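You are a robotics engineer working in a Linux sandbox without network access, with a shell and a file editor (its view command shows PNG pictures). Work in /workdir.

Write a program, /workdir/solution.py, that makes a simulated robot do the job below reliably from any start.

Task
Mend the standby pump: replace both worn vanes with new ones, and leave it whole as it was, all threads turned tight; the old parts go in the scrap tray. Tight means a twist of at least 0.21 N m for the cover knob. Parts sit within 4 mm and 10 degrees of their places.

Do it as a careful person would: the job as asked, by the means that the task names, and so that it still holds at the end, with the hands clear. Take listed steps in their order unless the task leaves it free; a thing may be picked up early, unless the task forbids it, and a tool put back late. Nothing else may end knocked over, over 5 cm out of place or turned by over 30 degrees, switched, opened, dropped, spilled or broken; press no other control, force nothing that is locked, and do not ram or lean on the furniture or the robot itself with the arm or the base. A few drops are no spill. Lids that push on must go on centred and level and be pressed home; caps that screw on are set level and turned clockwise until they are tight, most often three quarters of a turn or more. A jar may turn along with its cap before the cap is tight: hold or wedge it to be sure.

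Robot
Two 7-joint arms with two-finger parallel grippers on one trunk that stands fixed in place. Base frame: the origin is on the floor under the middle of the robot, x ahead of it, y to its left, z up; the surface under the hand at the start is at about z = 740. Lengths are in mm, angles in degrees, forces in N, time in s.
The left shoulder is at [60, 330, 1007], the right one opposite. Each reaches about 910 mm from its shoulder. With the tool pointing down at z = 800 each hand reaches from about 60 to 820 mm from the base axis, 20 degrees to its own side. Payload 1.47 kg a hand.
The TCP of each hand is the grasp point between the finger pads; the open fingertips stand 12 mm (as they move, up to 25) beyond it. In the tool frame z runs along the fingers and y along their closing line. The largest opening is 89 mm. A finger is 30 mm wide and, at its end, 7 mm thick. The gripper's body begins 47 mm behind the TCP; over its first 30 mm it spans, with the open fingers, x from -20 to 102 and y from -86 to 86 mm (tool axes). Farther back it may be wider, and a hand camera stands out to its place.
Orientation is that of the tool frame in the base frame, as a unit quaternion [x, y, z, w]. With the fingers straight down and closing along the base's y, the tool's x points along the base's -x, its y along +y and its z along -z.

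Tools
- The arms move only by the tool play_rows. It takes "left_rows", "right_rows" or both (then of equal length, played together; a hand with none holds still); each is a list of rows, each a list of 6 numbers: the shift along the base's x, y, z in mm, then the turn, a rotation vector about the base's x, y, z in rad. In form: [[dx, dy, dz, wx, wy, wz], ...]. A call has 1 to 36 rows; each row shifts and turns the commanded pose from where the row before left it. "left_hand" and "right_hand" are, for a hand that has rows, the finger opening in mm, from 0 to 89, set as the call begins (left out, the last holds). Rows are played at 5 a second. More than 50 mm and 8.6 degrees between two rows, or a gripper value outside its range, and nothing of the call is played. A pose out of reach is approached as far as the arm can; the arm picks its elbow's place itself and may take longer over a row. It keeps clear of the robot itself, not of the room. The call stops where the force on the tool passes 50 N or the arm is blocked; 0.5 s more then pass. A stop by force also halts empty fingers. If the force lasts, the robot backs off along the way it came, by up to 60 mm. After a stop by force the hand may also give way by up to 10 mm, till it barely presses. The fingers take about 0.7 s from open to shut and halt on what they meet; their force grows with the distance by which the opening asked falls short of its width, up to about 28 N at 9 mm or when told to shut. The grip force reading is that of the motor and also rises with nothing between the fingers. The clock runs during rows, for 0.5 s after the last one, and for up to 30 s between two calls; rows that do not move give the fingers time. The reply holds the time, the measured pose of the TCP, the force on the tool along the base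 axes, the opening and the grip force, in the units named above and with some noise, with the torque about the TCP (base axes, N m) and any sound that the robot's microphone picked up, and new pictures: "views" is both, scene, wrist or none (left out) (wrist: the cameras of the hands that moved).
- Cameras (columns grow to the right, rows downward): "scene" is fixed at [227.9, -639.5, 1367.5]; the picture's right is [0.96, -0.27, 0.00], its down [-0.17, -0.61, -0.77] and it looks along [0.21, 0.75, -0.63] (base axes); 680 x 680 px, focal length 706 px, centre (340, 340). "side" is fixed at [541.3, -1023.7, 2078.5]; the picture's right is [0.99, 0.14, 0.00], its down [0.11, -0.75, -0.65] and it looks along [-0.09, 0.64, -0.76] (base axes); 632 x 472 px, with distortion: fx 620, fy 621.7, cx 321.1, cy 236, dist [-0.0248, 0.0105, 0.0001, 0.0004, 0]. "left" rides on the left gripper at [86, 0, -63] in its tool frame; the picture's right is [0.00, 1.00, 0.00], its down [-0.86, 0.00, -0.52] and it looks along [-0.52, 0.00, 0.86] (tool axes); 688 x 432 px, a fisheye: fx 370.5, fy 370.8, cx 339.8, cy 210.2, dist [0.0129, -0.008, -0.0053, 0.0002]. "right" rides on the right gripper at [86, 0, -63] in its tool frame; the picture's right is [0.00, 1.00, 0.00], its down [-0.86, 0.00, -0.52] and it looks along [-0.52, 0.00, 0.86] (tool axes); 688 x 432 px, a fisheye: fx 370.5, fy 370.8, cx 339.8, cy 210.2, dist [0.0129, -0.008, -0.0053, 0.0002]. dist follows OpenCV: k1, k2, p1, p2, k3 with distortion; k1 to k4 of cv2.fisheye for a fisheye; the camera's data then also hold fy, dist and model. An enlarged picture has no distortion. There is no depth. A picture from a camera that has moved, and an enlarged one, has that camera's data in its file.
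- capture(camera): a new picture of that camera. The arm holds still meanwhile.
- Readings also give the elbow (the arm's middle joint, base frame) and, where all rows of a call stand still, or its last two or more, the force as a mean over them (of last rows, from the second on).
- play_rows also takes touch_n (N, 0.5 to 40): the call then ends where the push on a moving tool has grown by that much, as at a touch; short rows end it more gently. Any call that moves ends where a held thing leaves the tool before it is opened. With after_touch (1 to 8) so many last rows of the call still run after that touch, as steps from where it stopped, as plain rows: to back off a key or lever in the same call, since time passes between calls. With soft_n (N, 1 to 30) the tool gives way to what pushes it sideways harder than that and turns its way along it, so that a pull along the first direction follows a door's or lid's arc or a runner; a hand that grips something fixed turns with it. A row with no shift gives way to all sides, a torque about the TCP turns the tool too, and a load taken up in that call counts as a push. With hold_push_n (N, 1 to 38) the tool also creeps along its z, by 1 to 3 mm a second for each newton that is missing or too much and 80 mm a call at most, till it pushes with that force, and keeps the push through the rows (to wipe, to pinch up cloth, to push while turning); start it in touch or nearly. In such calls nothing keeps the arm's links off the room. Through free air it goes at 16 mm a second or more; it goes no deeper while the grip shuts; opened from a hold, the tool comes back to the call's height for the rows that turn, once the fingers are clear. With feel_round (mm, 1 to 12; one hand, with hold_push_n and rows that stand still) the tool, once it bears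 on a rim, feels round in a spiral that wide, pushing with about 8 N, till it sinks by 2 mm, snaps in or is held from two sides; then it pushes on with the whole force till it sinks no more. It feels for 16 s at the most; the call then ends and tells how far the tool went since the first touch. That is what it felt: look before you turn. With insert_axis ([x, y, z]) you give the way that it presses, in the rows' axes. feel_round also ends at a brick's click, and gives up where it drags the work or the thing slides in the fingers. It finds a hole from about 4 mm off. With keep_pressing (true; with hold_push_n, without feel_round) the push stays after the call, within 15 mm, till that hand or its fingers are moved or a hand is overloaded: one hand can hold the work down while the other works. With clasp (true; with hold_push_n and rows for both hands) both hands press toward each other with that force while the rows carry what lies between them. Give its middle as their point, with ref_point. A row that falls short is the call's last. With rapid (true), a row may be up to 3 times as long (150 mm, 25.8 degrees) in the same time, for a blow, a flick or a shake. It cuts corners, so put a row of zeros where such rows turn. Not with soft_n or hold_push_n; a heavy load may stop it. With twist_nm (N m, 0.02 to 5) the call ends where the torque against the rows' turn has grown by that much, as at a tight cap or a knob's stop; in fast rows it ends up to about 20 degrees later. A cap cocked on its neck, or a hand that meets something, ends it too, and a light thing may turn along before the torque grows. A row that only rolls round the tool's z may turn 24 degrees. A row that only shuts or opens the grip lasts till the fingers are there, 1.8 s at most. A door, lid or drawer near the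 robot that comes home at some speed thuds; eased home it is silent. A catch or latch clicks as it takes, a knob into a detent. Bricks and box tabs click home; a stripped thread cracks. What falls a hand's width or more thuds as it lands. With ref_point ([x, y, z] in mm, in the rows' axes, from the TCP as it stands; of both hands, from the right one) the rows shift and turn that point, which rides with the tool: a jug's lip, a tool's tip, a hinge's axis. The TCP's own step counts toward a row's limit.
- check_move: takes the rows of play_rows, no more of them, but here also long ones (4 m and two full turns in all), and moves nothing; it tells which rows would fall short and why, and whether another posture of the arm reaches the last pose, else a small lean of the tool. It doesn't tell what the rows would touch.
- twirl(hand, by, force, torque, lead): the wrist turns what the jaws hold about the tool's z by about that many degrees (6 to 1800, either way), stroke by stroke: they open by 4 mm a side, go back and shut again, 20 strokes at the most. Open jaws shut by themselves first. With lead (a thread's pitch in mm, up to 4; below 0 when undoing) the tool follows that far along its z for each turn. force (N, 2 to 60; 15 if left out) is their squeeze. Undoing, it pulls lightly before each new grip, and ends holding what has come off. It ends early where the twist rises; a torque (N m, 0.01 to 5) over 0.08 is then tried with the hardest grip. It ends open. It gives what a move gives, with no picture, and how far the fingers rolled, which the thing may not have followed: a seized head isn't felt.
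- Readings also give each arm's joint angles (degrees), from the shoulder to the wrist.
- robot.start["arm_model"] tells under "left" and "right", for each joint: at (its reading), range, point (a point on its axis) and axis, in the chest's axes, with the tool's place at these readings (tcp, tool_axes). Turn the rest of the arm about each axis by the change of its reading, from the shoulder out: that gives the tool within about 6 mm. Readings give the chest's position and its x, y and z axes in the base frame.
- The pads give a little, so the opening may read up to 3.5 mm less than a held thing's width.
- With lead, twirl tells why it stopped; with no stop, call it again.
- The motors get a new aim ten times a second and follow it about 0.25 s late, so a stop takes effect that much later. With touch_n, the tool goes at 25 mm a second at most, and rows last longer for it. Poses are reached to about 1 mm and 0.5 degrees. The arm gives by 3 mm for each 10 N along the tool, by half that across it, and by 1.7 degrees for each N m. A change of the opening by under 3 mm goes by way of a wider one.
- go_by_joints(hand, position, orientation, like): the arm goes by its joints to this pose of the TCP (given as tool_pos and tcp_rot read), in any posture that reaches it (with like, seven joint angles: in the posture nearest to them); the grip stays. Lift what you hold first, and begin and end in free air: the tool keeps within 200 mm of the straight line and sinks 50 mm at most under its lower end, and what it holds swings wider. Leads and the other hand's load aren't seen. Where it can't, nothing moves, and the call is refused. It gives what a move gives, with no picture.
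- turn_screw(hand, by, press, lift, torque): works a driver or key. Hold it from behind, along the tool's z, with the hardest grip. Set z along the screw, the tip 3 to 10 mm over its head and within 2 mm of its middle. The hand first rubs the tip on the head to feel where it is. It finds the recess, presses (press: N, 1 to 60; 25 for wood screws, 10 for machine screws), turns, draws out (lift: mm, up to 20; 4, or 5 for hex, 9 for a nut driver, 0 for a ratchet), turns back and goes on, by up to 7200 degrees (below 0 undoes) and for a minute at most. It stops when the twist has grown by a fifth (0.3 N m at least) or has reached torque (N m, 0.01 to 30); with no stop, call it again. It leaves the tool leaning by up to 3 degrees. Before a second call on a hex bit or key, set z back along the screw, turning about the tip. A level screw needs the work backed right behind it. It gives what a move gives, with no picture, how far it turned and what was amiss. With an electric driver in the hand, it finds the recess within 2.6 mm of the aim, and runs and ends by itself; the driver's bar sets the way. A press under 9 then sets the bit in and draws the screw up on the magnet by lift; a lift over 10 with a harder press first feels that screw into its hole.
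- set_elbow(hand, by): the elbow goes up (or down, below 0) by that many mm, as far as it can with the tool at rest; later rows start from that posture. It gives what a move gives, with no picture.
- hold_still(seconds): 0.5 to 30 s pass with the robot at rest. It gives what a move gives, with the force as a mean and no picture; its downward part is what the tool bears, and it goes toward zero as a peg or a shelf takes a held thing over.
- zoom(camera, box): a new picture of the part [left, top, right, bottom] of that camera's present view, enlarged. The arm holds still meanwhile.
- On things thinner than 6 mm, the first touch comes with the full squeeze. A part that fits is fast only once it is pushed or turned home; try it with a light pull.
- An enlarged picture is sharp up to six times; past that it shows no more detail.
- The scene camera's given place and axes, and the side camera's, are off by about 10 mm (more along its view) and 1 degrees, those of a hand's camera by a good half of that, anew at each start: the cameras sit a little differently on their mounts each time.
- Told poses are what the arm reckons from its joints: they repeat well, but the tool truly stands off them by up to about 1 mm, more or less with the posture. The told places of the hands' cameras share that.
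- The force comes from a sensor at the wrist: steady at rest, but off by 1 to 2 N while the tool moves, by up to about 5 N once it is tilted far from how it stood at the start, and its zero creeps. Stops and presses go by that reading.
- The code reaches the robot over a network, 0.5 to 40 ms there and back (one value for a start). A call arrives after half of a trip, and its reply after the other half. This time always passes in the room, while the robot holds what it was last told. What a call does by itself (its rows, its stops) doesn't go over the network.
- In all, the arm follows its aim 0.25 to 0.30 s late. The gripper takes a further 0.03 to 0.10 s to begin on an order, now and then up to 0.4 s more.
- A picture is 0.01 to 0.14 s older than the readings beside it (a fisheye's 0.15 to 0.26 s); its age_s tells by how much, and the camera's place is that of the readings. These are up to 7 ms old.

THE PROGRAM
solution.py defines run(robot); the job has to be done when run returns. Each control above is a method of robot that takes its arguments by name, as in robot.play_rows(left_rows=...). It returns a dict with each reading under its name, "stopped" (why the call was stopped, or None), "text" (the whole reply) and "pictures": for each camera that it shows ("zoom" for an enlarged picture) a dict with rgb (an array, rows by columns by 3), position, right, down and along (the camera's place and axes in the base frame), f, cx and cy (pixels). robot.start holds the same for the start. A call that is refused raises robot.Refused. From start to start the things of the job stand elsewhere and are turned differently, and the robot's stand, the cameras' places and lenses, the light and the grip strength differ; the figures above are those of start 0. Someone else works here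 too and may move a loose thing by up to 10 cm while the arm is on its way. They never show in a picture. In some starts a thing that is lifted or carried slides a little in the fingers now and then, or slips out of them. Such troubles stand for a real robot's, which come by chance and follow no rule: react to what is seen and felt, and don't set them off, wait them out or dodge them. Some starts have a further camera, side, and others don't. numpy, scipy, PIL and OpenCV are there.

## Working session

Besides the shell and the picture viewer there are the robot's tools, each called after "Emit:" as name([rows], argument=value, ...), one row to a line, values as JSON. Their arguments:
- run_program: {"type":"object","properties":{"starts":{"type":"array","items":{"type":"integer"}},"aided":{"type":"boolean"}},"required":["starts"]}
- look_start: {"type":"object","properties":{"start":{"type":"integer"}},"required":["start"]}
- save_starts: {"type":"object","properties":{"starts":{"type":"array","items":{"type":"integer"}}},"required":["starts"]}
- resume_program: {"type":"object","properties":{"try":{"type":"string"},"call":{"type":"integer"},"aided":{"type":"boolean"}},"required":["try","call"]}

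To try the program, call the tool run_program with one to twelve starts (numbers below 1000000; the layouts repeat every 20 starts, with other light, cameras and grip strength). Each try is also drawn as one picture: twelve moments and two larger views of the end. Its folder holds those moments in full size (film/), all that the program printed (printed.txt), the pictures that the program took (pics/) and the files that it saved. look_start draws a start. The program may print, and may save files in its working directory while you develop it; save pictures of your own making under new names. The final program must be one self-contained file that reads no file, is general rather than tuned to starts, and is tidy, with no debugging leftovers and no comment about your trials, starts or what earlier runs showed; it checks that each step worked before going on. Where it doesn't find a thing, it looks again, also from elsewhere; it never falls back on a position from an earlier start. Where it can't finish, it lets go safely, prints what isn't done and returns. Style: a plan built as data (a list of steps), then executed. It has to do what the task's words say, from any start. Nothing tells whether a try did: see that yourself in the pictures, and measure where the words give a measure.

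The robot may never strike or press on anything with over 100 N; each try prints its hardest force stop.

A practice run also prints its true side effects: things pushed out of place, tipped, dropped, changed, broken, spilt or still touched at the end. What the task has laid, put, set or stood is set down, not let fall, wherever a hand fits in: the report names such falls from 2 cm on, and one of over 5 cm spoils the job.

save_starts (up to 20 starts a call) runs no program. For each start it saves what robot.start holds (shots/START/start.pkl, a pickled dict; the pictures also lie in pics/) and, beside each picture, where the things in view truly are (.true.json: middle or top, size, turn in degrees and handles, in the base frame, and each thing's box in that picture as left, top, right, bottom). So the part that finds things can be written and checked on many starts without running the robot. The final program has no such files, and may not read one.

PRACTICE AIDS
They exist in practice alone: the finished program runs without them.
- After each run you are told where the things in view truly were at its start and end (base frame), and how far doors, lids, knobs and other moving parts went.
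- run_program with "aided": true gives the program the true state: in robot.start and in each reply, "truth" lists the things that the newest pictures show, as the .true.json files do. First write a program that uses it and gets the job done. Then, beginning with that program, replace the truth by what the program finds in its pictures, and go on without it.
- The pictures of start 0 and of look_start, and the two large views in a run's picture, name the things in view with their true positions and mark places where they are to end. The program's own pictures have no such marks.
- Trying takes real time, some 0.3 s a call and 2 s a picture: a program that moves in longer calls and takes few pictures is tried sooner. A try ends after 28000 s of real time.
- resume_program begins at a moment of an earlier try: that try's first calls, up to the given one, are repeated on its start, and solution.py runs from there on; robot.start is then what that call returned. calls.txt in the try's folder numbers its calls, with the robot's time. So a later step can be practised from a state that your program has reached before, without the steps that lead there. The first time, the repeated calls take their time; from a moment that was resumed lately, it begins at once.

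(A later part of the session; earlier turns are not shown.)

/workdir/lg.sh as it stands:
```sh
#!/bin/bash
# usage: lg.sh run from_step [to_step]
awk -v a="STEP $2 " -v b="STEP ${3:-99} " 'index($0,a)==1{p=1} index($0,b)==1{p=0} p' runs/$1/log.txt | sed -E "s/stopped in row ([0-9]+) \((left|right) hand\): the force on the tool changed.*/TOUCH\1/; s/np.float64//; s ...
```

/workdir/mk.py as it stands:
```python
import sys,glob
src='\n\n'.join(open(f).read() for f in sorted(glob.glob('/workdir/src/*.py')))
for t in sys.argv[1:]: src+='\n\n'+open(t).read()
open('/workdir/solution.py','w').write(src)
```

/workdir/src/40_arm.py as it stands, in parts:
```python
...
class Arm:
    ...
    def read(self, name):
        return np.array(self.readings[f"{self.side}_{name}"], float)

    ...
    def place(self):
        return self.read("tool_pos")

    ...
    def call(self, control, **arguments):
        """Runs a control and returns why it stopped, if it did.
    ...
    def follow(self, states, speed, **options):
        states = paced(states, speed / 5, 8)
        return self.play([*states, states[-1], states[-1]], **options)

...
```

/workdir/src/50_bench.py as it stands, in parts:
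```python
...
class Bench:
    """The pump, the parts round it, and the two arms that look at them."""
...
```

View /workdir/v/o.png

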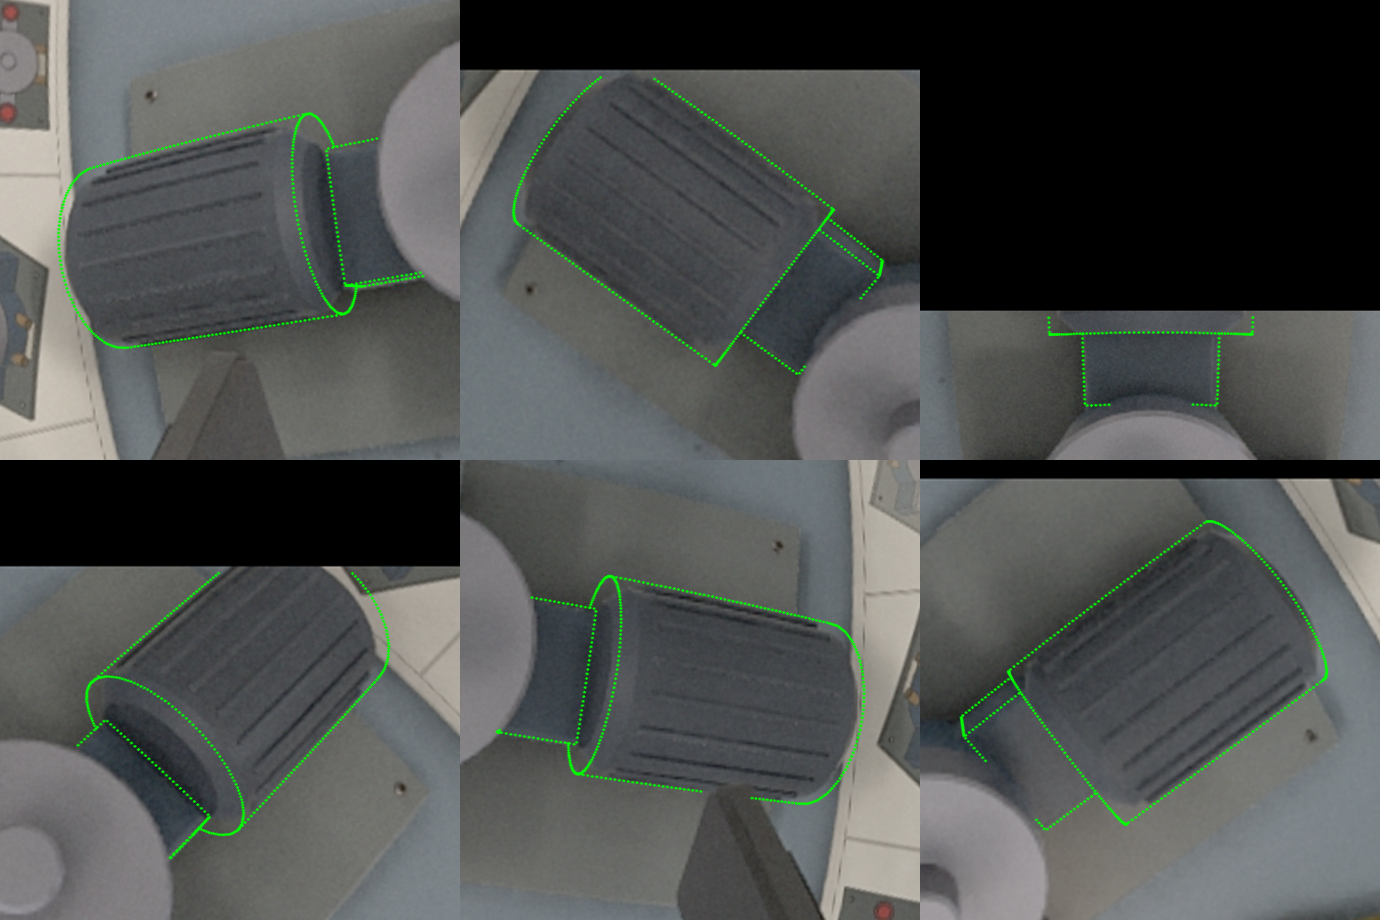

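```bash
cd /workdir; grep -h -B1 -A1 set_elbow runs/019_start0/calls.txt runs/021_start0/calls.txt | cut -c1-200 | head -20; grep -h -i -B1 -A1 elbow runs/019_start0/printed.txt runs/021_start0/printed.txt runs/019_start0/log.txt runs/021_start0/log.txt 2>/dev/null | cut -c1-220 | head -20;  W=200 ./lg.sh 031_start516 10 12 | grep -v check_move | head -64
```

```text
112 14.6 s play_rows
113 16.9 s set_elbow
114 16.9 s check_move
--
10 37.8 s play_rows
11 38.6 s set_elbow
12 39.4 s go_by_joints
13 46.1 s play_rows
14 46.9 s set_elbow
15 50.9 s play_rows
16 51.7 s set_elbow
17 55.6 s play_rows
18 56.4 s set_elbow
19 60.3 s play_rows
20 61.2 s set_elbow
21 65.1 s play_rows
22 65.9 s set_elbow
23 69.8 s play_rows
24 70.7 s set_elbow
25 74.6 s play_rows
sw [448.1  24.1 977.6  39.8  -0.1  -7.9] [ 36   3   6 112  -9  64 -94] [ 113.   285.  1295.9] 37.8
  elbow  1.6 [448.   24.2 977.7  39.8   0.   -8.1] [ 36   3   6 112  -9  64 -94] [ 113.   285.  1295.9] 38.6
  joints [  38.    0.    0.  110.    0.   70. -102.]  0.8 [448.1  24.2 977.7  39.8  -0.1  -7.9] [ 36   3   6 112  -9  64 -94] [ 113.   285.  1295.9] 39.4
--
sw [412.9 157.6 950.5 264.8   0.2  -8.1] [ 26 -16  -4 137   8  56 103] [  36.   346.1 1303. ] 46.1
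  elbow  1.4 [412.9 157.6 950.5 264.7   0.2  -8.1] [ 26 -16  -4 137   8  56 103] [  36.9  346.1 1303.1] 46.9
sw [435.1 115.2 950.5 150.3   0.1  -8.1] [ 34   0  -4 118   0  70   0] [ 106.9  303.1 1300. ] 50.9
  elbow  0.9 [435.1 115.2 950.5 150.3   0.1  -8.1] [ 34   0  -4 118   0  70   0] [ 106.9  303.1 1300. ] 51.7
sw [387.4 115.4 950.6  34.8   0.   -8.1] [  44  -16   -7  137  -11   57 -102] [  43.3  355.  1303. ] 55.6
  elbow  0.8 [387.5 115.3 950.6  34.8   0.   -8.1] [  44  -16   -7  137  -11   57 -101] [  43.3  355.  1303. ] 56.4
sw [408.8 102.6 950.5 150.1   0.   -8.1] [ 34  -3  -1 122   0  69   3] [  92.   308.9 1301.9] 60.3
  elbow  1.5 [408.7 102.6 950.4 150.    0.   -8.1] [ 34  -3  -1 122   0  69   3] [  92.   308.9 1301.9] 61.2
sw [410.7  97.2 950.1 264.8  -0.1  -7.8] [ 26 -10   4 132  10  56 110] [  57.1  328.  1305. ] 65.1
  elbow  0.7 [410.7  97.2 950.1 264.8  -0.1  -7.8] [ 26 -10   4 132  10  56 110] [  57.1  328.  1305. ] 65.9
sw [408.4 160.3 950.4 149.9  -0.2  -8. ] [ 30  -8  -4 128  -1  69  -3] [  70.   327.9 1305. ] 69.8
  elbow  0.7 [408.4 160.2 950.4 149.9  -0.2  -8. ] [ 30  -8  -4 128  -1  69  -3] [  70.   327.9 1305. ] 70.7
sw [411.8 161.  950.4  35.1   0.1  -8.2] [  43  -17  -13  138  -14   56 -107] [  39.9  364.  1302. ] 74.6
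  elbow  1.6 [411.9 161.  950.5  35.2   0.   -8.2] [  43  -17  -13  138  -14   56 -107] [  41.1  364.  1302.2] 75.4
sw [447.7  23.1 976.3  40.    0.2  -8.1] [ 48   4  -6 112  -8  64 -95] [ 112.1  282.  1296.1] 77.3
  elbow  0.9 [447.8  23.4 976.4  40.    0.1  -8.1] [ 48   4  -6 112  -8  64 -95] [ 110.9  282.  1295.9] 78.1
STEP 10 lay the first worn vane in the scrap tray call 179 real 1102s
 plan_move first worn vane 16x24 -> left w5 o20 c0 pick [449.5 85.4 822.5 45.2 0. 0.] place [461.9 -216.6 791. 70.5 -6.7 -18.9]
 #182 t680.3 6 l [449.4 85.3 858.8 45. 0.2 -0.2] F[0. -0.6 -0.1] op20.5 {'left_hand': 20} 
 refit [40] WORN_VANE sup 0.92 at [441.1 76.2 795.5] tilt 0.3 yaw 44.6 | err [-0.9 -0.8 0.5] true tilt 0 yaw 45.0
 #184 t681.6 3 l [449. 85. 858.6 44.5 -0.3 0.1] F[0.4 -0.5 0.2] op20.5 
 #185 t684.6 12 l [449.5 85. 822.3 44.6 -0.2 -0.2] F[0. -0.1 0.2] op20.5 J[24 11 8 130 -2 39 -102] {'touch_n': 3} 
 #186 t686.2 4 l [449.5 85.1 822.2 44.6 -0.2 -0.2] F[-0.1 -0.3 0.1] op5.1 {'left_hand': 0} 
 #187 t689.5 13 l [448.8 85.3 877.1 44.6 -0.2 -0.2] F[0.1 -0.3 0.] op4.9 J[23 5 9 127 -1 48 -103] {'touch_n': 12} 
 #188 t691.0 4 l [449.7 65.6 877.7 46.1 -0.8 -1.2] F[-0.1 -0.2 -0.1] op4.9 {'touch_n': 12} 
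 DELIBERATE DROP first worn vane at [442. 56.2 851.] tilt 1.5 yaw 46.1 | err [-1. -0.8 1.] true tilt 2 yaw 46.0
 #189 t692.4 4 l [450.3 55.4 878.6 47.2 -1. -2.2] F[0.2 -0.6 0.] op16.7 {'left_hand': 17} 
 #190 t694.2 4 l [450.2 55.5 878.5 47.2 -1. -2.2] F[0.1 -0.3 0.2] op5.1 {'left_hand': 0} 
 #191 t695.5 4 l [450.3 55.5 878.5 47.2 -1. -2.2] F[-0.1 -0.4 0.2] op5.1 {'left_hand': 0} 
 #192 t703.3 36 l [455.6 -70.6 824.3 57.8 -3.7 -9.8] F[-0.1 -0.4 0.] op5.1 J[41 23 6 115 -12 33 -66] {'touch_n': 12} 
 #193 t710.3 32 l [461.4 -217.7 822.9 70.3 -6.6 -18.9] F[-0.3 0.5 2.8] op5.1 J[57 40 -1 90 -20 36 -39] {'touch_n': 12} 
 refit [41] TRAY_KIND sup 0.01 at [474.7 -207.6 752.6] tilt 0.0 yaw 70.5 | err [-17.3 91.4 0.6] true tilt 0 yaw -105.0
TROUBLE the tray is not where it was (real 1163s)
 #196 t715.3 20 l [457.2 -219.3 877.3 35.2 4.8 -6.7] F[0.3 -0.2 0.2] op4.9 J[50 49 11 60 -18 72 -81] {'touch_n': 12} 
 #199 t722.7 33 l [476.3 -185.5 878.7 265.1 -8.2 0.8] F[0. -0.3 0.1] op4.9 J[67 41 -25 78 26 60 121] {'touch_n': 12} 
 #202 t725.7 11 l [492.6 -198.3 878.4 208.1 -3.8 6.8] F[0. -0.2 0.5] op4.9 J[54 52 -12 54 18 77 70] {'touch_n': 12} 
 polish [42] TRAY_KIND sup 0.02 at [477.4 -210.3 752.5] tilt 0.0 yaw 66.1 | err [-4.6 77.7 0.5] true tilt 0 yaw -101.0
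 polish [43] TRAY_KIND sup 0.64 at [480.5 -290.7 752.5] tilt 0.0 yaw -100.7 | err [-1.5 -2.7 0.5] true tilt 0 yaw -101.0
 polish [44] TRAY_KIND sup 0.63 at [480.5 -290.7 752.5] tilt 0.0 yaw -100.7 | err [-1.5 -2.7 0.5] true tilt 0 yaw -101.0
 #205 t734.0 19 l [483.7 -250.4 908.9 264.7 -7.7 0.6] F[0.2 0. 0.1] op4.9 J[61 55 -21 47 23 75 129] {'touch_n': 12} 
 polish [45] TRAY_KIND sup 0.76 at [480.3 -289.7 752.5] tilt 0.0 yaw -100.9 | err [-1.7 -1.7 0.5] true tilt 0 yaw -101.0
 plan_move first worn vane 16x24 -> left w5 o20 c0 pick [483.7 -250.4 908.9 264.7 -7.7 0.6] place [464.5 -324.6 790.7 259.1 -3.8 -19.7]
 #208 t743.1 35 l [465.1 -324.8 823. 259.2 -4. -19.4] F[0.2 -0.4 0.2] op4.9 J[72 70 -28 40 12 61 139] {'touch_n': 12} 
 refit [46] TRAY_KIND sup 0.96 at [479.9 -286.9 752.5] tilt 0.0 yaw 79.1 | err [-2.1 1.1 0.5] true tilt 0 yaw -101.0
 #210 t744.4 3 l [464.4 -322. 824. 259.1 -3.7 -19.8] F[0.3 -0.2 0.4] op4.9 {'touch_n': 12} 
 #211 t746.8 16 l [464.6 -322.5 803.5 259.1 -3.7 -19.8] F[-0.1 -0.6 0.7] op4.9 J[73 70 -28 43 12 58 139] {'touch_n': 3} TOUCH9
 #212 t748.1 3 l [464.7 -322.3 803.5 259.2 -3.7 -19.6] F[-0.1 -0.4 0.6] op4.9 {'touch_n': 12} 
TROUBLE something is in the way in the tray (real 1249s)
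 #214 t754.9 29 l [482.8 -266.1 879.2 264.8 -8.1 0.7] F[0. -0.2 0.4] op4.9 J[60 60 -18 43 22 73 131] {'touch_n': 12} 
 polish [47] TRAY_KIND sup 0.11 at [475.1 -287.6 752.5] tilt 0.0 yaw 71.0 | err [-5.9 -34.6 0.5] true tilt 0 yaw -101.0
 polish [48] TRAY_KIND sup 0.68 at [479.4 -251.3 752.5] tilt 0.0 yaw 79.1 | err [-1.6 1.7 0.5] true tilt 0 yaw -101.0
 #217 t760.8 19 l [483. -210.3 908.6 264.8 -8.1 0.7] F[-0.1 -0.1 0.3] op4.9 J[62 44 -20 66 21 67 126] {'touch_n': 12} 
 polish [49] TRAY_KIND sup 0.73 at [479.1 -254.8 752.5] tilt 0.0 yaw 79.1 | err [-1.9 -1.8 0.5] true tilt 0 yaw -101.0
 plan_move first worn vane 16x24 -> left w5 o20 c0 pick [483. -210.3 908.6 264.8 -8.1 0.7] place [463.3 -289.7 790.7 259.1 -3.8 -19.7]
 #220 t770.0 36 l [462.7 -289.8 822.8 259.1 -3.9 -19.9] F[0.1 -0.4 0.3] op4.9 J[77 58 -28 63 10 49 138] {'touch_n': 12} 
 refit [50] TRAY_KIND sup 0.98 at [478.8 -253.3 752.5] tilt 0.0 yaw 79.1 | err [-2.2 -0.3 0.5] true tilt 0 yaw -101.0
 #222 t771.3 3 l [462.7 -288.7 823.2 259.1 -3.9 -19.9] F[0.2 -0.3 0.4] op4.9 {'touch_n': 12} 
 #223 t773.5 15 l [463.3 -288.5 806.2 259.1 -3.9 -19.9] F[0.5 -0.4 1.2] op4.9 J[77 59 -28 64 10 47 138] {'touch_n': 3} TOUCH8
 #224 t774.8 3 l [463.2 -288.5 806.3 259.1 -3.9 -19.9] F[0.4 -0.4 0.9] op4.9 {'touch_n': 12} 
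TROUBLE something is in the way in the tray (real 1296s)
 #226 t781.6 29 l [480. -233. 879.6 265.2 -7.8 0.8] F[-0.1 -0.3 0.3] op4.9 J[61 50 -17 61 20 66 128] {'touch_n': 12} 
 polish [51] TRAY_KIND sup 0.08 at [473.6 -249.6 752.5] tilt 0.0 yaw 70.5 | err [-4.4 -32.6 0.5] true tilt 0 yaw -101.0
 polish [52] TRAY_KIND sup 0.82 at [476.7 -214.6 752.5] tilt 0.0 yaw -100.5 | err [-1.3 2.4 0.5] true tilt 0 yaw -101.0
 #229 t787.4 20 l [480.6 -174.3 908.9 265.2 -7.8 0.8] F[0.1 -0.5 0.5] op4.9 J[62 37 -19 78 19 63 124] {'touch_n': 12} 
 #232 t794.9 33 l [443. -239. 908.1 35.1 4.6 -6.7] F[0.4 -0.5 0.4] op4.9 J[51 52 17 51 -22 80 -79] {'touch_n': 12} 
 #235 t800.9 26 l [512.4 -196.3 908.5 208. -3.5 7.3] F[0. 0. 0.5] op4.9 J[47 60 -2 34 10 88 74] {'touch_n': 12} 
 polish [53] TRAY_KIND sup 0.77 at [476.9 -217. 752.6] tilt 0.0 yaw -100.6 | err [-1.1 0 0.6] true tilt 0 yaw -101.0
 plan_move first worn vane 272x144 -> left w5 o20 c0 pick [512.4 -196.3 908.5 208. -3.5 7.3] place [340.5 -198.4 788.7 210. 0 0.]
 #238 t812.6 36 l [415.2 -197.9 825.8 208.9 -1.6 3.4] F[0.4 -0.2 0.6] op4.9 J[60 42 -7 81 10 58 78] {'touch_n': 12} 
 #239 t817.0 19 l [339.8 -198.9 816.5 210.1 -0.1 0.1] F[0.1 -0.2 0.3] op4.9 J[69 34 -8 95 6 51 88] {'touch_n': 12} 
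 refit [54] WORN_VANE sup 0.50 at [350.1 -192.9 789.8] tilt 0.3 yaw -150.7 | err [9.1 4.1 15.8] true tilt 8 yaw -150.0
 refit [55] WORN_VANE sup 0.49 at [350.1 -192.9 785.7] tilt 0.3 yaw -150.4 | err [9.1 4.1 11.7] true tilt 8 yaw -150.0
 refit [56] WORN_VANE sup 0.50 at [350.1 -192.9 781.5] tilt 0.4 yaw -150.3 | err [9.1 4.1 7.5] true tilt 8 yaw -150.0
 #241 t818.4 3 l [340.2 -198.7 816.4 211. 0. -0.1] F[0.2 0. 0.1] op4.9 {'touch_n': 12} 
 #242 t819.8 25 l [340.5 -199.1 810. 211. -0.1 -0.1] F[0.1 -0.1 1.] op5.1 J[69 35 -8 95 6 50 89] {'touch_n': 3} TOUCH4
 #243 t821.6 5 l [340. -199.5 820.9 211. 0. -0.1] F[0. -0.1 0.5] op5.1 {'touch_n': 12} 
TROUBLE there is no level ground under the first worn vane (real 1379s)
 plan_move first worn vane 268x144 -> left w5 o20 c0 pick [340. -199.5 820.9 211. 0. -0.1] place [312.6 -258.2 810. 210.9 0 -0.2]
 #245 t827.2 19 l [311.8 -258.8 838.1 211. 0. -0.1] F[0.1 -0.2 0.4] op5.1 J[72 41 -7 80 5 59 95] {'touch_n': 12} 
 refit [57] WORN_VANE sup 0.44 at [322. -252.2 790.] tilt 0.1 yaw -149.4 | err [9. 4.8 -6.] true tilt 9 yaw -149.0
```

```bash
cd /workdir; cat > x/elbow.py <<'E'
np.set_printoptions(precision=0, suppress=True, linewidth=200)
def run(robot):
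    b = Bench(robot); a = b.left; b.right.follow([b.right.aimed, np.r_[b.right.home, b.right.aimed[3:]]], 170)
    def show(t): print(t, a.state, a.read('joint angles'), a.read('elbow'), a.readings['time'], a.readings['stopped'])
    def go(*s): a.follow([a.aimed, np.array(s, float)], 170); show('go')
    go(428, -173, 985, 265, -8, 1); go(280, 470, 1087, 265, 0, 0); go(389, 35, 900, 136, 0, 0)
    go(457, -216, 900, 132, -13, 15)
    a.call('set_elbow', hand='left', by=400); show('elbow'); print(a.readings['text'][:200])
    a.call('set_elbow', hand='left', by=400); show('elbow')
    go(457, -216, 900, 132, -13, 15)
    go(424, 360, 900, 30, 0, 0); go(424, 360, 880, -5, 0, 0)
    a.call('set_elbow', hand='left', by=400); show('elbow')
    go(424, 360, 860, -5, 0, 0)
E
python3 mk.py x/elbow.py
```

```text
(no output)
```

Emit:
run_program(starts=[517], aided=true)

```text
start 517: the program ran to its end; ended at 35 s after 13 calls; force stops 0; side effects: none; picture: runs/032_start517/film.png
truly, at the start (base frame, mm): pump cover middle [420.0, 10.0, 821.0], turned -90.0 degrees; carbon vane middle [410.0, 260.0, 762.0], turned 0.0 degrees; carbon vane middle [410.0, 200.0, 762.0], turned 0.0 degrees; cover knob middle [420.0, 92.0, 824.0], turned -90.0 degrees; cover knob middle [420.0, -72.0, 824.0], turned -90.0 degrees; scrap tray top [441.0, -212.0, 744.0], turned -48.0 degrees; scrap tray middle [441.0, -212.0, 752.0], turned -48.0 degrees; tin middle [480.0, -415.0, 749.0], turned -81.0 degrees; loupe middle [390.0, -425.0, 749.0], turned -90.0 degrees; tin middle [300.0, -420.0, 749.0], turned -115.0 degrees
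truly, at the end (base frame, mm): pump cover middle [420.0, 10.0, 821.0], turned -90.0 degrees; carbon vane middle [410.0, 260.0, 762.0], turned 0.0 degrees; carbon vane middle [410.0, 200.0, 762.0], turned 0.0 degrees; cover knob middle [420.0, 92.0, 824.0], turned -90.0 degrees; cover knob middle [420.0, -72.0, 824.0], turned -90.0 degrees; scrap tray top [441.0, -212.0, 744.0], turned -48.0 degrees; tin middle [300.0, -420.0, 749.0], turned -115.0 degrees; loupe middle [390.0, -425.0, 749.0], turned -90.0 degrees; tin middle [480.0, -415.0, 749.0], turned -81.0 degrees; scrap tray middle [441.0, -212.0, 752.0], turned -48.0 degrees; leaflet middle [762.0, 57.0, 873.0], turned -90.0 degrees
go [ 430. -174.  985.  265.   -8.    1.] [ 47.  26.   6.  81.   4.  67. 136.] [ 175.  199. 1248.] 11.6 None
go [ 279.  471. 1088.  265.   -0.    0.] [ 22. -54. -30. 131. -24.  98.  84.] [-125.  432. 1217.] 16.5 None
go [390.  35. 900. 136.   0.   0.] [ 83.  -0. -41. 129.  -0.  52.  -2.] [  99.  296. 1300.] 20.9 None
go [ 457. -216.  900.  132.  -13.   15.] [ 61.  49. -25.  61.  39.  78. -14.] [ 201.  120. 1165.] 23.4 None
elbow [ 457. -216.  900.  132.  -13.   15.] [ 56.  47. -16.  62.  32.  76. -12.] [ 210.  130. 1168.] 24.4 None
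time: 24.4
left_tool_pos: [457.1, -216.2, 900.3]
left_tcp_rot: [0.9, -0.401, -0.072, 0.156]
left_ft_force: [0.2, 0.0, 0.1]
left_torque: [-0.01, 0.04, -0.04]
left_opening: 88.7
left_grip_force: 0.1
lef
elbow [ 457. -216.  900.  132.  -13.   15.] [ 56.  47. -16.  62.  32.  76. -12.] [ 210.  130. 1168.] 25.3 None
go [ 457. -216.  900.  132.  -13.   15.] [ 56.  47. -16.  62.  32.  76. -12.] [ 210.  130. 1168.] 26.5 None
go [424. 361. 900.  30.  -0.  -0.] [  36.  -19.  -40.  144.  -16.   52. -143.] [  32.  392. 1297.] 30.8 None
go [425. 360. 879.  -5.  -0.  -0.] [  42.  -18.  -46.  145.  -18.   49. -176.] [  43.  396. 1297.] 32.8 None
elbow [425. 360. 880.  -5.  -0.  -0.] [  42.  -18.  -46.  145.  -18.   49. -176.] [  43.  396. 1297.] 33.6 None
go [424. 360. 861.  -5.  -0.  -0.] [  47.  -17.  -52.  147.  -19.   45. -175.] [  54.  397. 1297.] 34.8 None
```

```bash
cd /workdir; cat > x/elbow.py <<'E'
np.set_printoptions(precision=0, suppress=True, linewidth=200)
def run(robot):
    b = Bench(robot); a = b.left; b.right.follow([b.right.aimed, np.r_[b.right.home, b.right.aimed[3:]]], 170)
    def show(t): print(t, a.state, a.read('joint angles'), a.read('elbow'), a.readings['time'], a.readings['stopped'])
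    def go(*s): a.follow([a.aimed, np.array(s, float)], 170); show('go')
    def flip(): go(389, 35, 900, 136, 0, 0); a.call('go_by_joints', hand='left', position=a.place.tolist(), orientation=a.read('tcp_rot').tolist(), like=[140,-39,-92,129,-47,59,31]); show('flip')
    def elbow(): a.call('set_elbow', hand='left', by=400); show('elbow')
    flip(); elbow(); go(457, -216, 900, 132, -13, 15)
    flip(); go(457, -216, 900, 132, -13, 15); elbow(); elbow(); go(457, -216, 900, 132, -13, 15)
E
python3 mk.py x/elbow.py
```

```text
(no output)
```

Emit:
run_program(starts=[517], aided=true)

```text
start 517: the program ran to its end; ended at 25 s after 11 calls; force stops 0; side effects: none; picture: runs/033_start517/film.png
truly, at the start (base frame, mm): pump cover middle [420.0, 10.0, 821.0], turned -90.0 degrees; carbon vane middle [410.0, 260.0, 762.0], turned 0.0 degrees; carbon vane middle [410.0, 200.0, 762.0], turned 0.0 degrees; cover knob middle [420.0, 92.0, 824.0], turned -90.0 degrees; cover knob middle [420.0, -72.0, 824.0], turned -90.0 degrees; scrap tray top [441.0, -212.0, 744.0], turned -48.0 degrees; scrap tray middle [441.0, -212.0, 752.0], turned -48.0 degrees; tin middle [480.0, -415.0, 749.0], turned -81.0 degrees; loupe middle [390.0, -425.0, 749.0], turned -90.0 degrees; tin middle [300.0, -420.0, 749.0], turned -115.0 degrees
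truly, at the end (base frame, mm): pump cover middle [420.0, 10.0, 821.0], turned -90.0 degrees; carbon vane middle [410.0, 260.0, 762.0], turned 0.0 degrees; carbon vane middle [410.0, 200.0, 762.0], turned 0.0 degrees; cover knob middle [420.0, 92.0, 824.0], turned -90.0 degrees; cover knob middle [420.0, -72.0, 824.0], turned -90.0 degrees; scrap tray top [441.0, -212.0, 744.0], turned -48.0 degrees; scrap tray middle [441.0, -212.0, 752.0], turned -48.0 degrees; tin middle [480.0, -415.0, 749.0], turned -81.0 degrees; loupe middle [390.0, -425.0, 749.0], turned -90.0 degrees; tin middle [300.0, -420.0, 749.0], turned -115.0 degrees; purple ink can middle [800.0, -360.0, 786.0], turned -80.0 degrees; leaflet middle [762.0, 57.0, 873.0], turned -90.0 degrees
go [389.  35. 900. 136.   0.   0.] [ 30.  -0.  12. 129.   0.  52.  -2.] [  97.  296. 1300.] 7.6 None
flip [389.  34. 900. 136.  -0.   0.] [136. -35. -86. 126. -40.  63.  28.] [ 215.  407. 1249.] 10.4 None
elbow [389.  34. 900. 136.   0.   0.] [132. -12. -88. 129. -15.  53.   9.] [ 137.  337. 1295.] 11.6 None
go [ 457. -216.  900.  132.  -13.   15.] [ 68.  52. -39.  60.  50.  82. -18.] [ 188.  105. 1154.] 14.7 None
go [388.  35. 900. 136.   0.   0.] [119.  -2. -77. 129.  -3.  51.   0.] [ 104.  304. 1300.] 17.3 None
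flip [389.  35. 899. 136.   0.   0.] [136. -35. -86. 126. -40.  63.  28.] [ 216.  407. 1249.] 18.7 None
go [ 456. -216.  900.  132.  -13.   15.] [ 68.  52. -39.  60.  50.  82. -18.] [ 187.  105. 1155.] 22.2 None
elbow [ 456. -216.  900.  132.  -13.   15.] [ 57.  47. -16.  62.  33.  76. -12.] [ 209.  129. 1169.] 23.4 None
elbow [ 456. -216.  900.  132.  -13.   15.] [ 57.  47. -16.  62.  33.  76. -12.] [ 209.  129. 1169.] 24.3 None
go [ 457. -216.  900.  132.  -13.   15.] [ 57.  47. -16.  62.  33.  76. -12.] [ 209.  130. 1169.] 25.4 None
```

```bash
cd /workdir; W=170 ./lg.sh 031_start517 11 12 | grep -v -E "check_move" | tail -22; W=170 ./lg.sh 031_start517 18 | grep -v -E "check_move|go_by|^ #" | head -40
```

```text
 #279 t844.7 5 l [278.2 -89.6 800.3 210.7 0. 0.] F[0. -0.3 0.1] op4.7 {'touch_n': 12} 
 #280 t852.6 36 l [382.7 -148. 833.9 152.6 -14.7 10.1] F[0.4 -0.6 0.2] op4.7 J[39 27 14 107 16 43 12] {'touch_n': 12} 
 #281 t854.6 7 l [394.5 -154.5 823. 145.5 -16.5 11.4] F[0.7 -0.8 0.2] op4.7 {'touch_n': 12} 
 refit [52] TRAY_KIND sup 0.97 at [421.9 -180.7 752.5] tilt 0.0 yaw 145.4 | err [0.9 1.3 0.5] true tilt 0 yaw -35.0
 #283 t855.8 3 l [396.5 -151.7 823.1 145.5 -16.5 11.4] F[0.6 -0.8 0.2] op4.7 {'touch_n': 12} 
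 #284 t858.7 15 l [396.5 -151.6 795.4 145.5 -16.5 11.4] F[0.8 -0.7 0.8] op4.7 J[36 33 16 105 17 39 1] {'touch_n': 3} TOUCH11
 #285 t860.2 4 l [396.5 -151.6 795.4 145.5 -16.5 11.4] F[0.7 -0.7 0.3] op26.0 {'left_hand': 26} 
 #286 t862.0 6 l [403.8 -141.8 829. 145.6 -16.5 11.3] F[0.4 -0.7 0.1] op26.0 
 #288 t867.2 21 l [382.7 -178.3 885.9 35.1 4.3 -6.5] F[0. -0.3 0.7] op26.0 J[41 32 25 89 -23 64 -72] 
 #291 t871.8 19 l [420. -178.3 886.1 149.8 3.9 6.9] F[0.2 -0.3 0.4] op26.0 J[48 41 8 71 -2 76 25] 
 #294 t876.4 19 l [405.1 -143.9 884.8 265.3 -8.1 0.7] F[0.5 -0.6 0.5] op26.0 J[63 23 -12 103 13 50 129] 
 polish [53] WORN_VANE sup 0.27 at [400.5 -167.3 769.1] tilt 28.7 yaw 149.6 | err [-5.5 -6.3 18.1] true tilt 90 yaw 145.0
 polish [54] WORN_VANE sup 0.59 at [404.5 -165.9 749.6] tilt 88.3 yaw 145.6 | err [-1.5 -4.9 -1.4] true tilt 90 yaw 145.0
 polish [55] WORN_VANE sup 0.59 at [404.5 -165.9 749.6] tilt 88.5 yaw 145.7 | err [-1.5 -4.9 -1.4] true tilt 90 yaw 145.0
 polish [56] WORN_VANE sup 0.00 at [384.1 -4.2 744.6] tilt 36.0 yaw -2.3 | err [-21.9 156.8 -6.4] true tilt 90 yaw 145.0
 polish [57] WORN_VANE sup 0.00 at [380.6 -13.4 745.6] tilt 129.5 yaw -42.3 | err [-25.4 147.6 -5.4] true tilt 90 yaw 145.0
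 #297 t882.0 5 l [405. -167.9 839.3 265.3 -8.1 0.7] F[0.2 -0.5 0.4] op26.0 
 #300 t886.5 19 l [401.7 -166.4 839.2 150. 4.2 7.1] F[0.3 -0.3 0.2] op26.0 J[47 39 10 82 -3 67 26] 
 #303 t891.2 19 l [404.8 -164.4 840.3 34.9 4.4 -6.4] F[-0.1 -0.6 0.6] op26.0 J[37 36 26 92 -27 59 -71] 
 polish [58] WORN_VANE sup 0.67 at [404.6 -165.6 746.6] tilt 90.0 yaw 145.0 | err [-1.4 -4.6 -4.4] true tilt 90 yaw 145.0
 polish [59] WORN_VANE sup 0.67 at [404.6 -165.6 746.6] tilt 90.0 yaw -35.0 | err [-1.4 -4.6 -4.4] true tilt 90 yaw 145.0
 polish [60] WORN_VANE sup 0.69 at [404.7 -165.6 746.6] tilt 90.0 yaw 145.2 | err [-1.3 -4.6 -4.4] true tilt 90 yaw 145.0
STEP 18 check the scrap tray call 553 real 2488s
 polish [114] TRAY_KIND sup 0.74 at [419.9 -182.2 752.6] tilt 0.0 yaw 145.2 | err [-1.1 -0.2 0.6] true tilt 0 yaw -35.0
 polish [115] WORN_VANE sup 0.06 at [421. -194.4 746.6] tilt 90.0 yaw 130.1 | err [23. -21.4 0.6] true tilt 90 yaw 145.0
 polish [116] WORN_VANE sup 0.82 at [385.8 -192.5 729.5] tilt 167.8 yaw -34.4 | err [-12.2 -19.5 -16.5] true tilt 90 yaw 145.0
 polish [117] WORN_VANE sup 0.65 at [392.2 -180.4 731.1] tilt 31.1 yaw -37.4 | err [-5.8 -7.4 -14.9] true tilt 90 yaw 145.0
 polish [118] WORN_VANE sup 0.06 at [420.9 -194.5 746.6] tilt 90.0 yaw 128.8 | err [22.9 -21.5 0.6] true tilt 90 yaw 145.0
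 polish [119] WORN_VANE sup 0.57 at [379.9 -199.7 733.9] tilt 135.1 yaw -33.9 | err [-18.1 -26.7 -12.1] true tilt 90 yaw 145.0
 polish [120] WORN_VANE sup 0.34 at [393.5 -189.4 733.7] tilt 74.2 yaw 126.6 | err [-4.5 -16.4 -12.3] true tilt 90 yaw 145.0
 polish [121] WORN_VANE sup 0.00 at [435.5 -156.7 723.8] tilt 118.8 yaw 89.1 | err [29.5 4.3 -27.2] true tilt 90 yaw 145.0
 polish [122] WORN_VANE sup 0.07 at [408. -131.2 728.1] tilt 122.8 yaw -156.1 | err [2. 29.8 -22.9] true tilt 90 yaw 145.0
 polish [123] WORN_VANE sup 0.15 at [380.2 -199.6 728.5] tilt 115.5 yaw 149.3 | err [-17.8 -26.6 -17.5] true tilt 90 yaw 145.0
 polish [124] WORN_VANE sup 0.06 at [398.8 -227.5 727.6] tilt 100.9 yaw 98.7 | err [0.8 -54.5 -18.4] true tilt 90 yaw 145.0
 polish [125] WORN_VANE sup 0.02 at [421.8 -35. 846.2] tilt 30.8 yaw -151.3 | err [15.8 126. 95.2] true tilt 90 yaw 145.0
 polish [126] WORN_VANE sup 0.04 at [415.5 -31.1 843.7] tilt 38.1 yaw 147.5 | err [9.5 129.9 92.7] true tilt 90 yaw 145.0
 polish [127] WORN_VANE sup 0.07 at [418.9 -194.3 746.6] tilt 90.0 yaw 125.7 | err [20.9 -21.3 0.6] true tilt 90 yaw 145.0
 polish [128] WORN_VANE sup 0.68 at [386.9 -192.1 731.] tilt 126.1 yaw -20.7 | err [-11.1 -19.1 -15.] true tilt 90 yaw 145.0
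 polish [129] WORN_VANE sup 0.53 at [393.4 -190.4 733.1] tilt 99.8 yaw -105.7 | err [-4.6 -17.4 -12.9] true tilt 90 yaw 145.0
 polish [130] WORN_VANE sup 0.04 at [403.6 -231.7 725.3] tilt 29.0 yaw -1.4 | err [5.6 -58.7 -20.7] true tilt 90 yaw 145.0
 polish [131] WORN_VANE sup 0.03 at [408.7 -233.5 725.1] tilt 103.6 yaw -126.4 | err [10.7 -60.5 -20.9] true tilt 90 yaw 145.0
 polish [132] WORN_VANE sup 0.06 at [420.5 -194.3 746.6] tilt 90.0 yaw 128.2 | err [22.5 -21.3 0.6] true tilt 90 yaw 145.0
 polish [133] WORN_VANE sup 0.94 at [393.3 -179.4 730.3] tilt 143.8 yaw 144.2 | err [-4.7 -6.4 -15.7] true tilt 90 yaw 145.0
 polish [134] WORN_VANE sup 0.34 at [374. -188.7 727.4] tilt 33.8 yaw -53.4 | err [-24. -15.7 -18.6] true tilt 90 yaw 145.0
 polish [135] WORN_VANE sup 0.00 at [383.5 -7.4 753.4] tilt 0.0 yaw -65.6 | err [-22.5 153.6 2.4] true tilt 90 yaw 145.0
 polish [136] WORN_VANE sup 0.00 at [395. -13.8 773.9] tilt 154.8 yaw 140.7 | err [-11. 147.2 22.9] true tilt 90 yaw 145.0
 polish [137] WORN_VANE sup 0.00 at [389.6 30.8 773.2] tilt 16.0 yaw 75.2 | err [-16.4 191.8 22.2] true tilt 90 yaw 145.0
 polish [138] WORN_VANE sup 0.00 at [384. 34.1 736.6] tilt 52.8 yaw -90.6 | err [-22. 195.1 -14.4] true tilt 90 yaw 145.0
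 polish [139] WORN_VANE sup 0.03 at [405.7 -141.8 727.5] tilt 122.2 yaw -3.5 | err [-0.3 19.2 -23.5] true tilt 90 yaw 145.0
 polish [140] WORN_VANE sup 0.02 at [414.4 -141.6 721.7] tilt 88.8 yaw 10.9 | err [8.4 19.4 -29.3] true tilt 90 yaw 145.0
 polish [141] WORN_VANE sup 0.11 at [407. -228.2 732.9] tilt 129.4 yaw 120.2 | err [9. -55.2 -13.1] true tilt 90 yaw 145.0
 polish [142] WORN_VANE sup 0.03 at [379.6 -211.5 727.2] tilt 57.1 yaw -79.4 | err [-18.4 -38.5 -18.8] true tilt 90 yaw 145.0
 polish [143] WORN_VANE sup 0.06 at [419. -193.1 746.6] tilt 90.0 yaw 127.3 | err [21. -20.1 0.6] true tilt 90 yaw 145.0
 polish [144] WORN_VANE sup 0.00 at [391.6 -175. 717.7] tilt 129.1 yaw 82.2 | err [-6.4 -2. -28.3] true tilt 90 yaw 145.0
 polish [145] WORN_VANE sup 0.48 at [385.6 -195.6 731.] tilt 72.0 yaw -148.2 | err [-12.4 -22.6 -15.] true tilt 90 yaw 145.0
 polish [146] WORN_VANE sup 0.06 at [417.7 -198.9 746.6] tilt 90.0 yaw 130.9 | err [19.7 -25.9 0.6] true tilt 90 yaw 145.0
 polish [147] WORN_VANE sup 0.00 at [442.2 26.4 794.9] tilt 0.0 yaw 46.0 | err [36.2 187.4 43.9] true tilt 90 yaw 145.0
 polish [148] WORN_VANE sup 0.00 at [398.2 25.6 794.9] tilt 0.0 yaw 136.0 | err [-7.8 186.6 43.9] true tilt 90 yaw 145.0
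 polish [149] WORN_VANE sup 0.25 at [410.3 202. 747.9] tilt 150.9 yaw -8.3 | err [4.3 363. -3.1] true tilt 90 yaw 145.0
 polish [150] WORN_VANE sup 0.15 at [408.4 200.3 746.6] tilt 73.0 yaw 38.1 | err [2.4 361.3 -4.4] true tilt 90 yaw 145.0
 polish [151] WORN_VANE sup 0.34 at [388.7 34.3 756.7] tilt 144.2 yaw 153.6 | err [-17.3 195.3 5.7] true tilt 90 yaw 145.0
 polish [152] WORN_VANE sup 0.00 at [397.9 21.4 768.4] tilt 104.1 yaw 39.3 | err [-8.1 182.4 17.4] true tilt 90 yaw 145.0
```

```bash
cd /workdir; for r in 500 516 517; do grep -B4 -A0 "right knob is not where" runs/031_start$r/log.txt | sed -E 's/ +/ /g' | cut -c1-170; done; echo; grep -B5 -A3 "was stopped on its way" runs/031_start519/log.txt | sed -E 's/ +/ /g'| cut -c1-190; echo;  W=150 ./lg.sh 031_start500 13 14 | grep -v -E "check_move|go_by|TOUCH.*xx" | head -32
```

```text
 plan_move right knob 24x24 -> right w32 o47 c0 pick [ 419.3 -155.9 792.8 -149.6 0.1 -0.4] place [ 420. -71.1 861.5 -150.1 0. -0. ] (1.0s)
 #752 t1885.1 21 l [ 280.2 469.6 1123.9 269. -0.1 0.1] F[ 0.6 -0.5 -0.1] op47.2 J[ 4 -45 -20 125 -14 98 76] 
 #753 t1891.0 26 r [ 418.7 -155.7 828.7 -149.6 0. -0.1] F[ 0.5 -0.1 1.3] op47.2 J[ 39 0 -13 142 0 37 -4] {'right_hand': 47} 
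 refit [143] KNOB_KIND sup 0.00 at [ 419.4 -155.8 762.8] tilt 0.4 yaw -89.7 | err [ 5.4 86.2 0.8] true tilt 0 yaw 177.0 (0.1s)
TROUBLE the right knob is not where it was (real 2918s)
 plan_move right knob 24x24 -> right w32 o47 c0 pick [ 369.8 -122.3 792.8 -149.8 0.1 -0.1] place [ 419.7 -22. 861.5 -150.2 0. 0. ] (1.3s)
 #726 t1944.1 18 l [ 279.5 470.5 1050.4 270. 0.2 0. ] F[ 0.2 -0.3 0.4] op47.5 J[ -7 -46 -17 139 -12 86 72] 
 #727 t1950.4 28 r [ 370. -122.2 828. -149.8 0.2 0.1] F[ 0. 0.7 -0.4] op46.7 J[ 16 -4 18 148 3 37 2] {'right_hand': 47} 
 refit [268] KNOB_KIND sup 0.01 at [ 369.6 -121.3 762.8] tilt 0.1 yaw 120.2 | err [-78.4 -3.3 0.8] true tilt 0 yaw 148.0 (0.1s)
TROUBLE the right knob is not where it was (real 3083s)
 plan_move right knob 24x24 -> right w32 o47 c0 pick [ 348.2 -137.7 792.9 -149.5 -0.1 0.4] place [ 419.6 -71.5 861.5 -150.4 0. 0. ] (1.6s)
 #454 t1339.0 20 l [ 280. 469. 1087.7 263.5 0.3 0.2] F[0.5 0. 0.2] op47.1 J[ 2 -47 -21 132 -15 93 70] 
 #455 t1344.9 26 r [ 348.8 -137.7 828.9 -149.7 -0.1 0.2] F[-0.8 0. 0.3] op47.1 J[ 82 -14 -50 152 -17 38 16] {'right_hand': 47} 
 refit [96] KNOB_KIND sup 0.18 at [ 348.8 -137.5 762.8] tilt 0.4 yaw -89.4 | err [11.8 2.5 7.8] true tilt 84 yaw -140.0 (0.1s)
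TROUBLE the right knob is not where it was (real 2025s)

 #327 t985.9 3 l [549.6 148.6 842. 179.7 0. 0.2] F[-1.4 -0.1 -1.4] op42.8 
 #328 t988.6 11 l [549.1 148.6 806.4 179.7 0. 0.2] F[-0.8 -0.2 -0.9] op42.8 J[ 35 23 -16 116 9 42 14] {'touch_n': 3} 
 #329 t990.3 4 l [548.9 148.4 806.6 179.7 0. 0.2] F[-1. -0.2 -1.2] op28.1 {'left_hand': 0} 
 #330 t992.0 5 l [549.4 148.4 817. 179.7 0. 0.2] F[-1.6 -0.1 -1.4] op28.1 {'touch_n': 12} 
 #331 t995.8 36 l [525.9 107.4 827.2 179.9 0.6 0.5] F[-0.9 1.4 -5. ] op28.1 J[ 40 20 -15 116 7 45 21] {'touch_n': 12} stopped in row 15 (left hand): the force on the tool changed by as much 
TROUBLE the left arm was stopped on its way: stopped in row 15 (left hand): the force on the tool changed by as much as was asked; the commanded pose now lies on the row's line, as far along
 plan_move cover 2x1 -> left w28 o43 c0 pick [525.9 107.4 827.2 179.9 0.6 0.5] place [419.7 -91.1 856.2 179.6 -0. 0.1] (1.1s)
 #333 t1004.1 36 l [487.4 33. 923. 179.9 0.1 0.2] F[-1.3 0.2 -6.5] op28.1 J[ 46 12 -12 109 3 59 33] {'touch_n': 12} 
 #334 t1010.9 31 l [420.9 -92.5 921.9 179.8 -0.3 0.1] F[-0.7 -0.4 -5.8] op28.1 J[ 54 18 -5 101 2 60 48] {'touch_n': 12} 

STEP 13 fit the second new vane call 423 real 1869s
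 plan_move second new vane 16x4 -> left w5 o20 c0 pick [421.7 261. 788.6 -0.3 0.8 -0.4] place [389.4 36.9 822.4 134.9 0. 0]
 #426 t1168.3 36 l [421.2 256.9 839.6 3.8 0.7 -0.6] F[0.2 -0.7 0.8] op20.0 J[23 -7 -12 148 -4 38 -162] {'left_hand': 20} 
 #427 t1169.5 3 l [421.1 260.8 824.6 -0.5 0.6 -0.5] F[0.4 -0.5 0.4] op20.0 {'left_hand': 20} 
 refit [78] NEW_VANE sup 0.86 at [409.9 261.6 761.5] tilt 0.8 yaw 0.0 | err [-0.1 1.6 -0.5] true tilt 0 yaw 0.0
 #429 t1170.8 3 l [421.1 260.8 824.7 0. 0.6 -0.3] F[0.6 -0.4 0.6] op20.0 
 #430 t1173.8 12 l [421.1 260.9 788.7 0. 0.6 -0.3] F[0.4 -0.2 0.7] op20.0 J[24 1 -12 150 -1 28 -168] {'touch_n': 3} 
 #431 t1175.6 4 l [421.1 260.9 788.7 0. 0.6 -0.3] F[0.2 -0.4 0.7] op4.8 {'left_hand': 0} 
 #432 t1177.8 8 l [421.2 260.5 814.3 0. 0.6 -0.3] F[0.5 -0.8 0.5] op4.8 {'touch_n': 12} 
 #433 t1181.0 12 l [413. 201.8 814.5 35.6 0.4 -0.2] F[0.3 -0.5 0.6] op4.8 J[26 -2 -6 148 -1 34 -123] {'touch_n': 12} 
 DELIBERATE DROP second new vane at [403.6 195.7 787.3] tilt 0.6 yaw 35.7 | err [-0.4 0.7 -0.7] true tilt 0 yaw 36.0
 #434 t1182.3 4 l [411.6 192. 814.4 41.7 0.4 -0.2] F[0.2 -0.5 0.2] op16.8 {'left_hand': 17} 
 #435 t1183.9 4 l [411.6 192.1 814.8 41.7 0.4 -0.2] F[0.2 -0.1 1.9] op5.6 {'left_hand': 0} 
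 #436 t1185.2 4 l [411.6 192.1 814.8 41.7 0.4 -0.2] F[0.4 -0.1 2.] op5.6 {'left_hand': 0} 
 #437 t1193.0 36 l [393.8 71.8 872. 114.3 0.4 -0.2] F[0. -0.6 0.3] op5.2 J[32 -1 6 135 0 46 -28] {'touch_n': 12} 
 #438 t1195.6 10 l [389.2 37.9 877.2 134.8 0.1 -0.3] F[0.8 -0.3 0.1] op5.2 J[34 1 8 131 -1 47 -3] {'touch_n': 12} 
 #441 t1198.9 13 r [350.8 -144.4 1065.6 -285.2 24.2 -6.4] F[0.1 -0.8 0.] op40.4 J[10 -40 8 141 28 68 113] 
 #443 t1202.2 13 r [279.2 -470.2 1046.6 -285. -0.1 0.1] F[0.1 -0.5 -0.1] op40.4 J[-7 -46 -17 140 -12 85 87] 
 fit_edges sup 0.72 at [420.3 6.5 773.4] yaw 44.92 moved [0.6 -0.1 0.] mount [-0.2 -6.2 12.]
 fit_edges sup 0.77 at [419.6 6.2 773.4] yaw 44.92 moved [-0.1 -0.4 0] mount [4.9 -1.7 -8.]
 refit [79] NEW_VANE sup 0.31 at [398.1 28.3 850.1] tilt 2.2 yaw 134.8 | err [6.1 -5.7 12.1] true tilt 3 yaw 135.0
 refit [80] NEW_VANE sup 0.31 at [396.6 29.8 844.9] tilt 1.3 yaw 134.9 | err [4.6 -4.2 6.9] true tilt 3 yaw 135.0
 refit [81] NEW_VANE sup 0.37 at [395.1 31.3 839.1] tilt 3.7 yaw 134.9 | err [3.1 -2.7 1.1] true tilt 3 yaw 135.0
 refit [82] NEW_VANE sup 0.33 at [396.8 29.7 838.7] tilt 0.0 yaw 134.9 | err [4.8 -4.3 0.7] true tilt 3 yaw 135.0
 refit [83] NEW_VANE sup 0.38 at [398. 28.6 838.6] tilt 2.3 yaw 134.8 | err [6. -5.4 0.6] true tilt 3 yaw 135.0
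 refit [84] NEW_VANE sup 0.32 at [397.7 28.7 831.2] tilt 1.7 yaw 134.8 | err [5.7 -5.3 -6.8] true tilt 3 yaw 135.0
 refit [85] NEW_VANE sup 0.33 at [398. 28.6 826.3] tilt 1.2 yaw 134.8 | err [6. -5.4 -11.7] true tilt 3 yaw 135.0
 refit [86] NEW_VANE sup 0.35 at [398. 28.5 822.2] tilt 1.4 yaw 134.8 | err [6. -5.5 -15.8] true tilt 3 yaw 135.0
 #444 t1204.2 3 l [389.5 37.8 877.2 134.8 1.6 1.4] F[0.2 -0.2 0.3] op5.2 {'touch_n': 12} 
 #445 t1206.9 23 l [388.9 37.8 851.1 134.8 1.6 1.4] F[0.8 -0.6 1.6] op5.2 J[34 6 8 131 -1 46 -2] {'touch_n': 4} TOUCH11
 #446 t1208.0 3 l [388.6 38.1 854.2 134.8 1.6 1.4] F[0.5 -0.1 0.6] op5.2 
 #447 t1209.2 3 l [389.7 38.5 853.8 134.8 1.6 1.4] F[0.2 0. 0.3] op5.2 {'touch_n': 12} 
```

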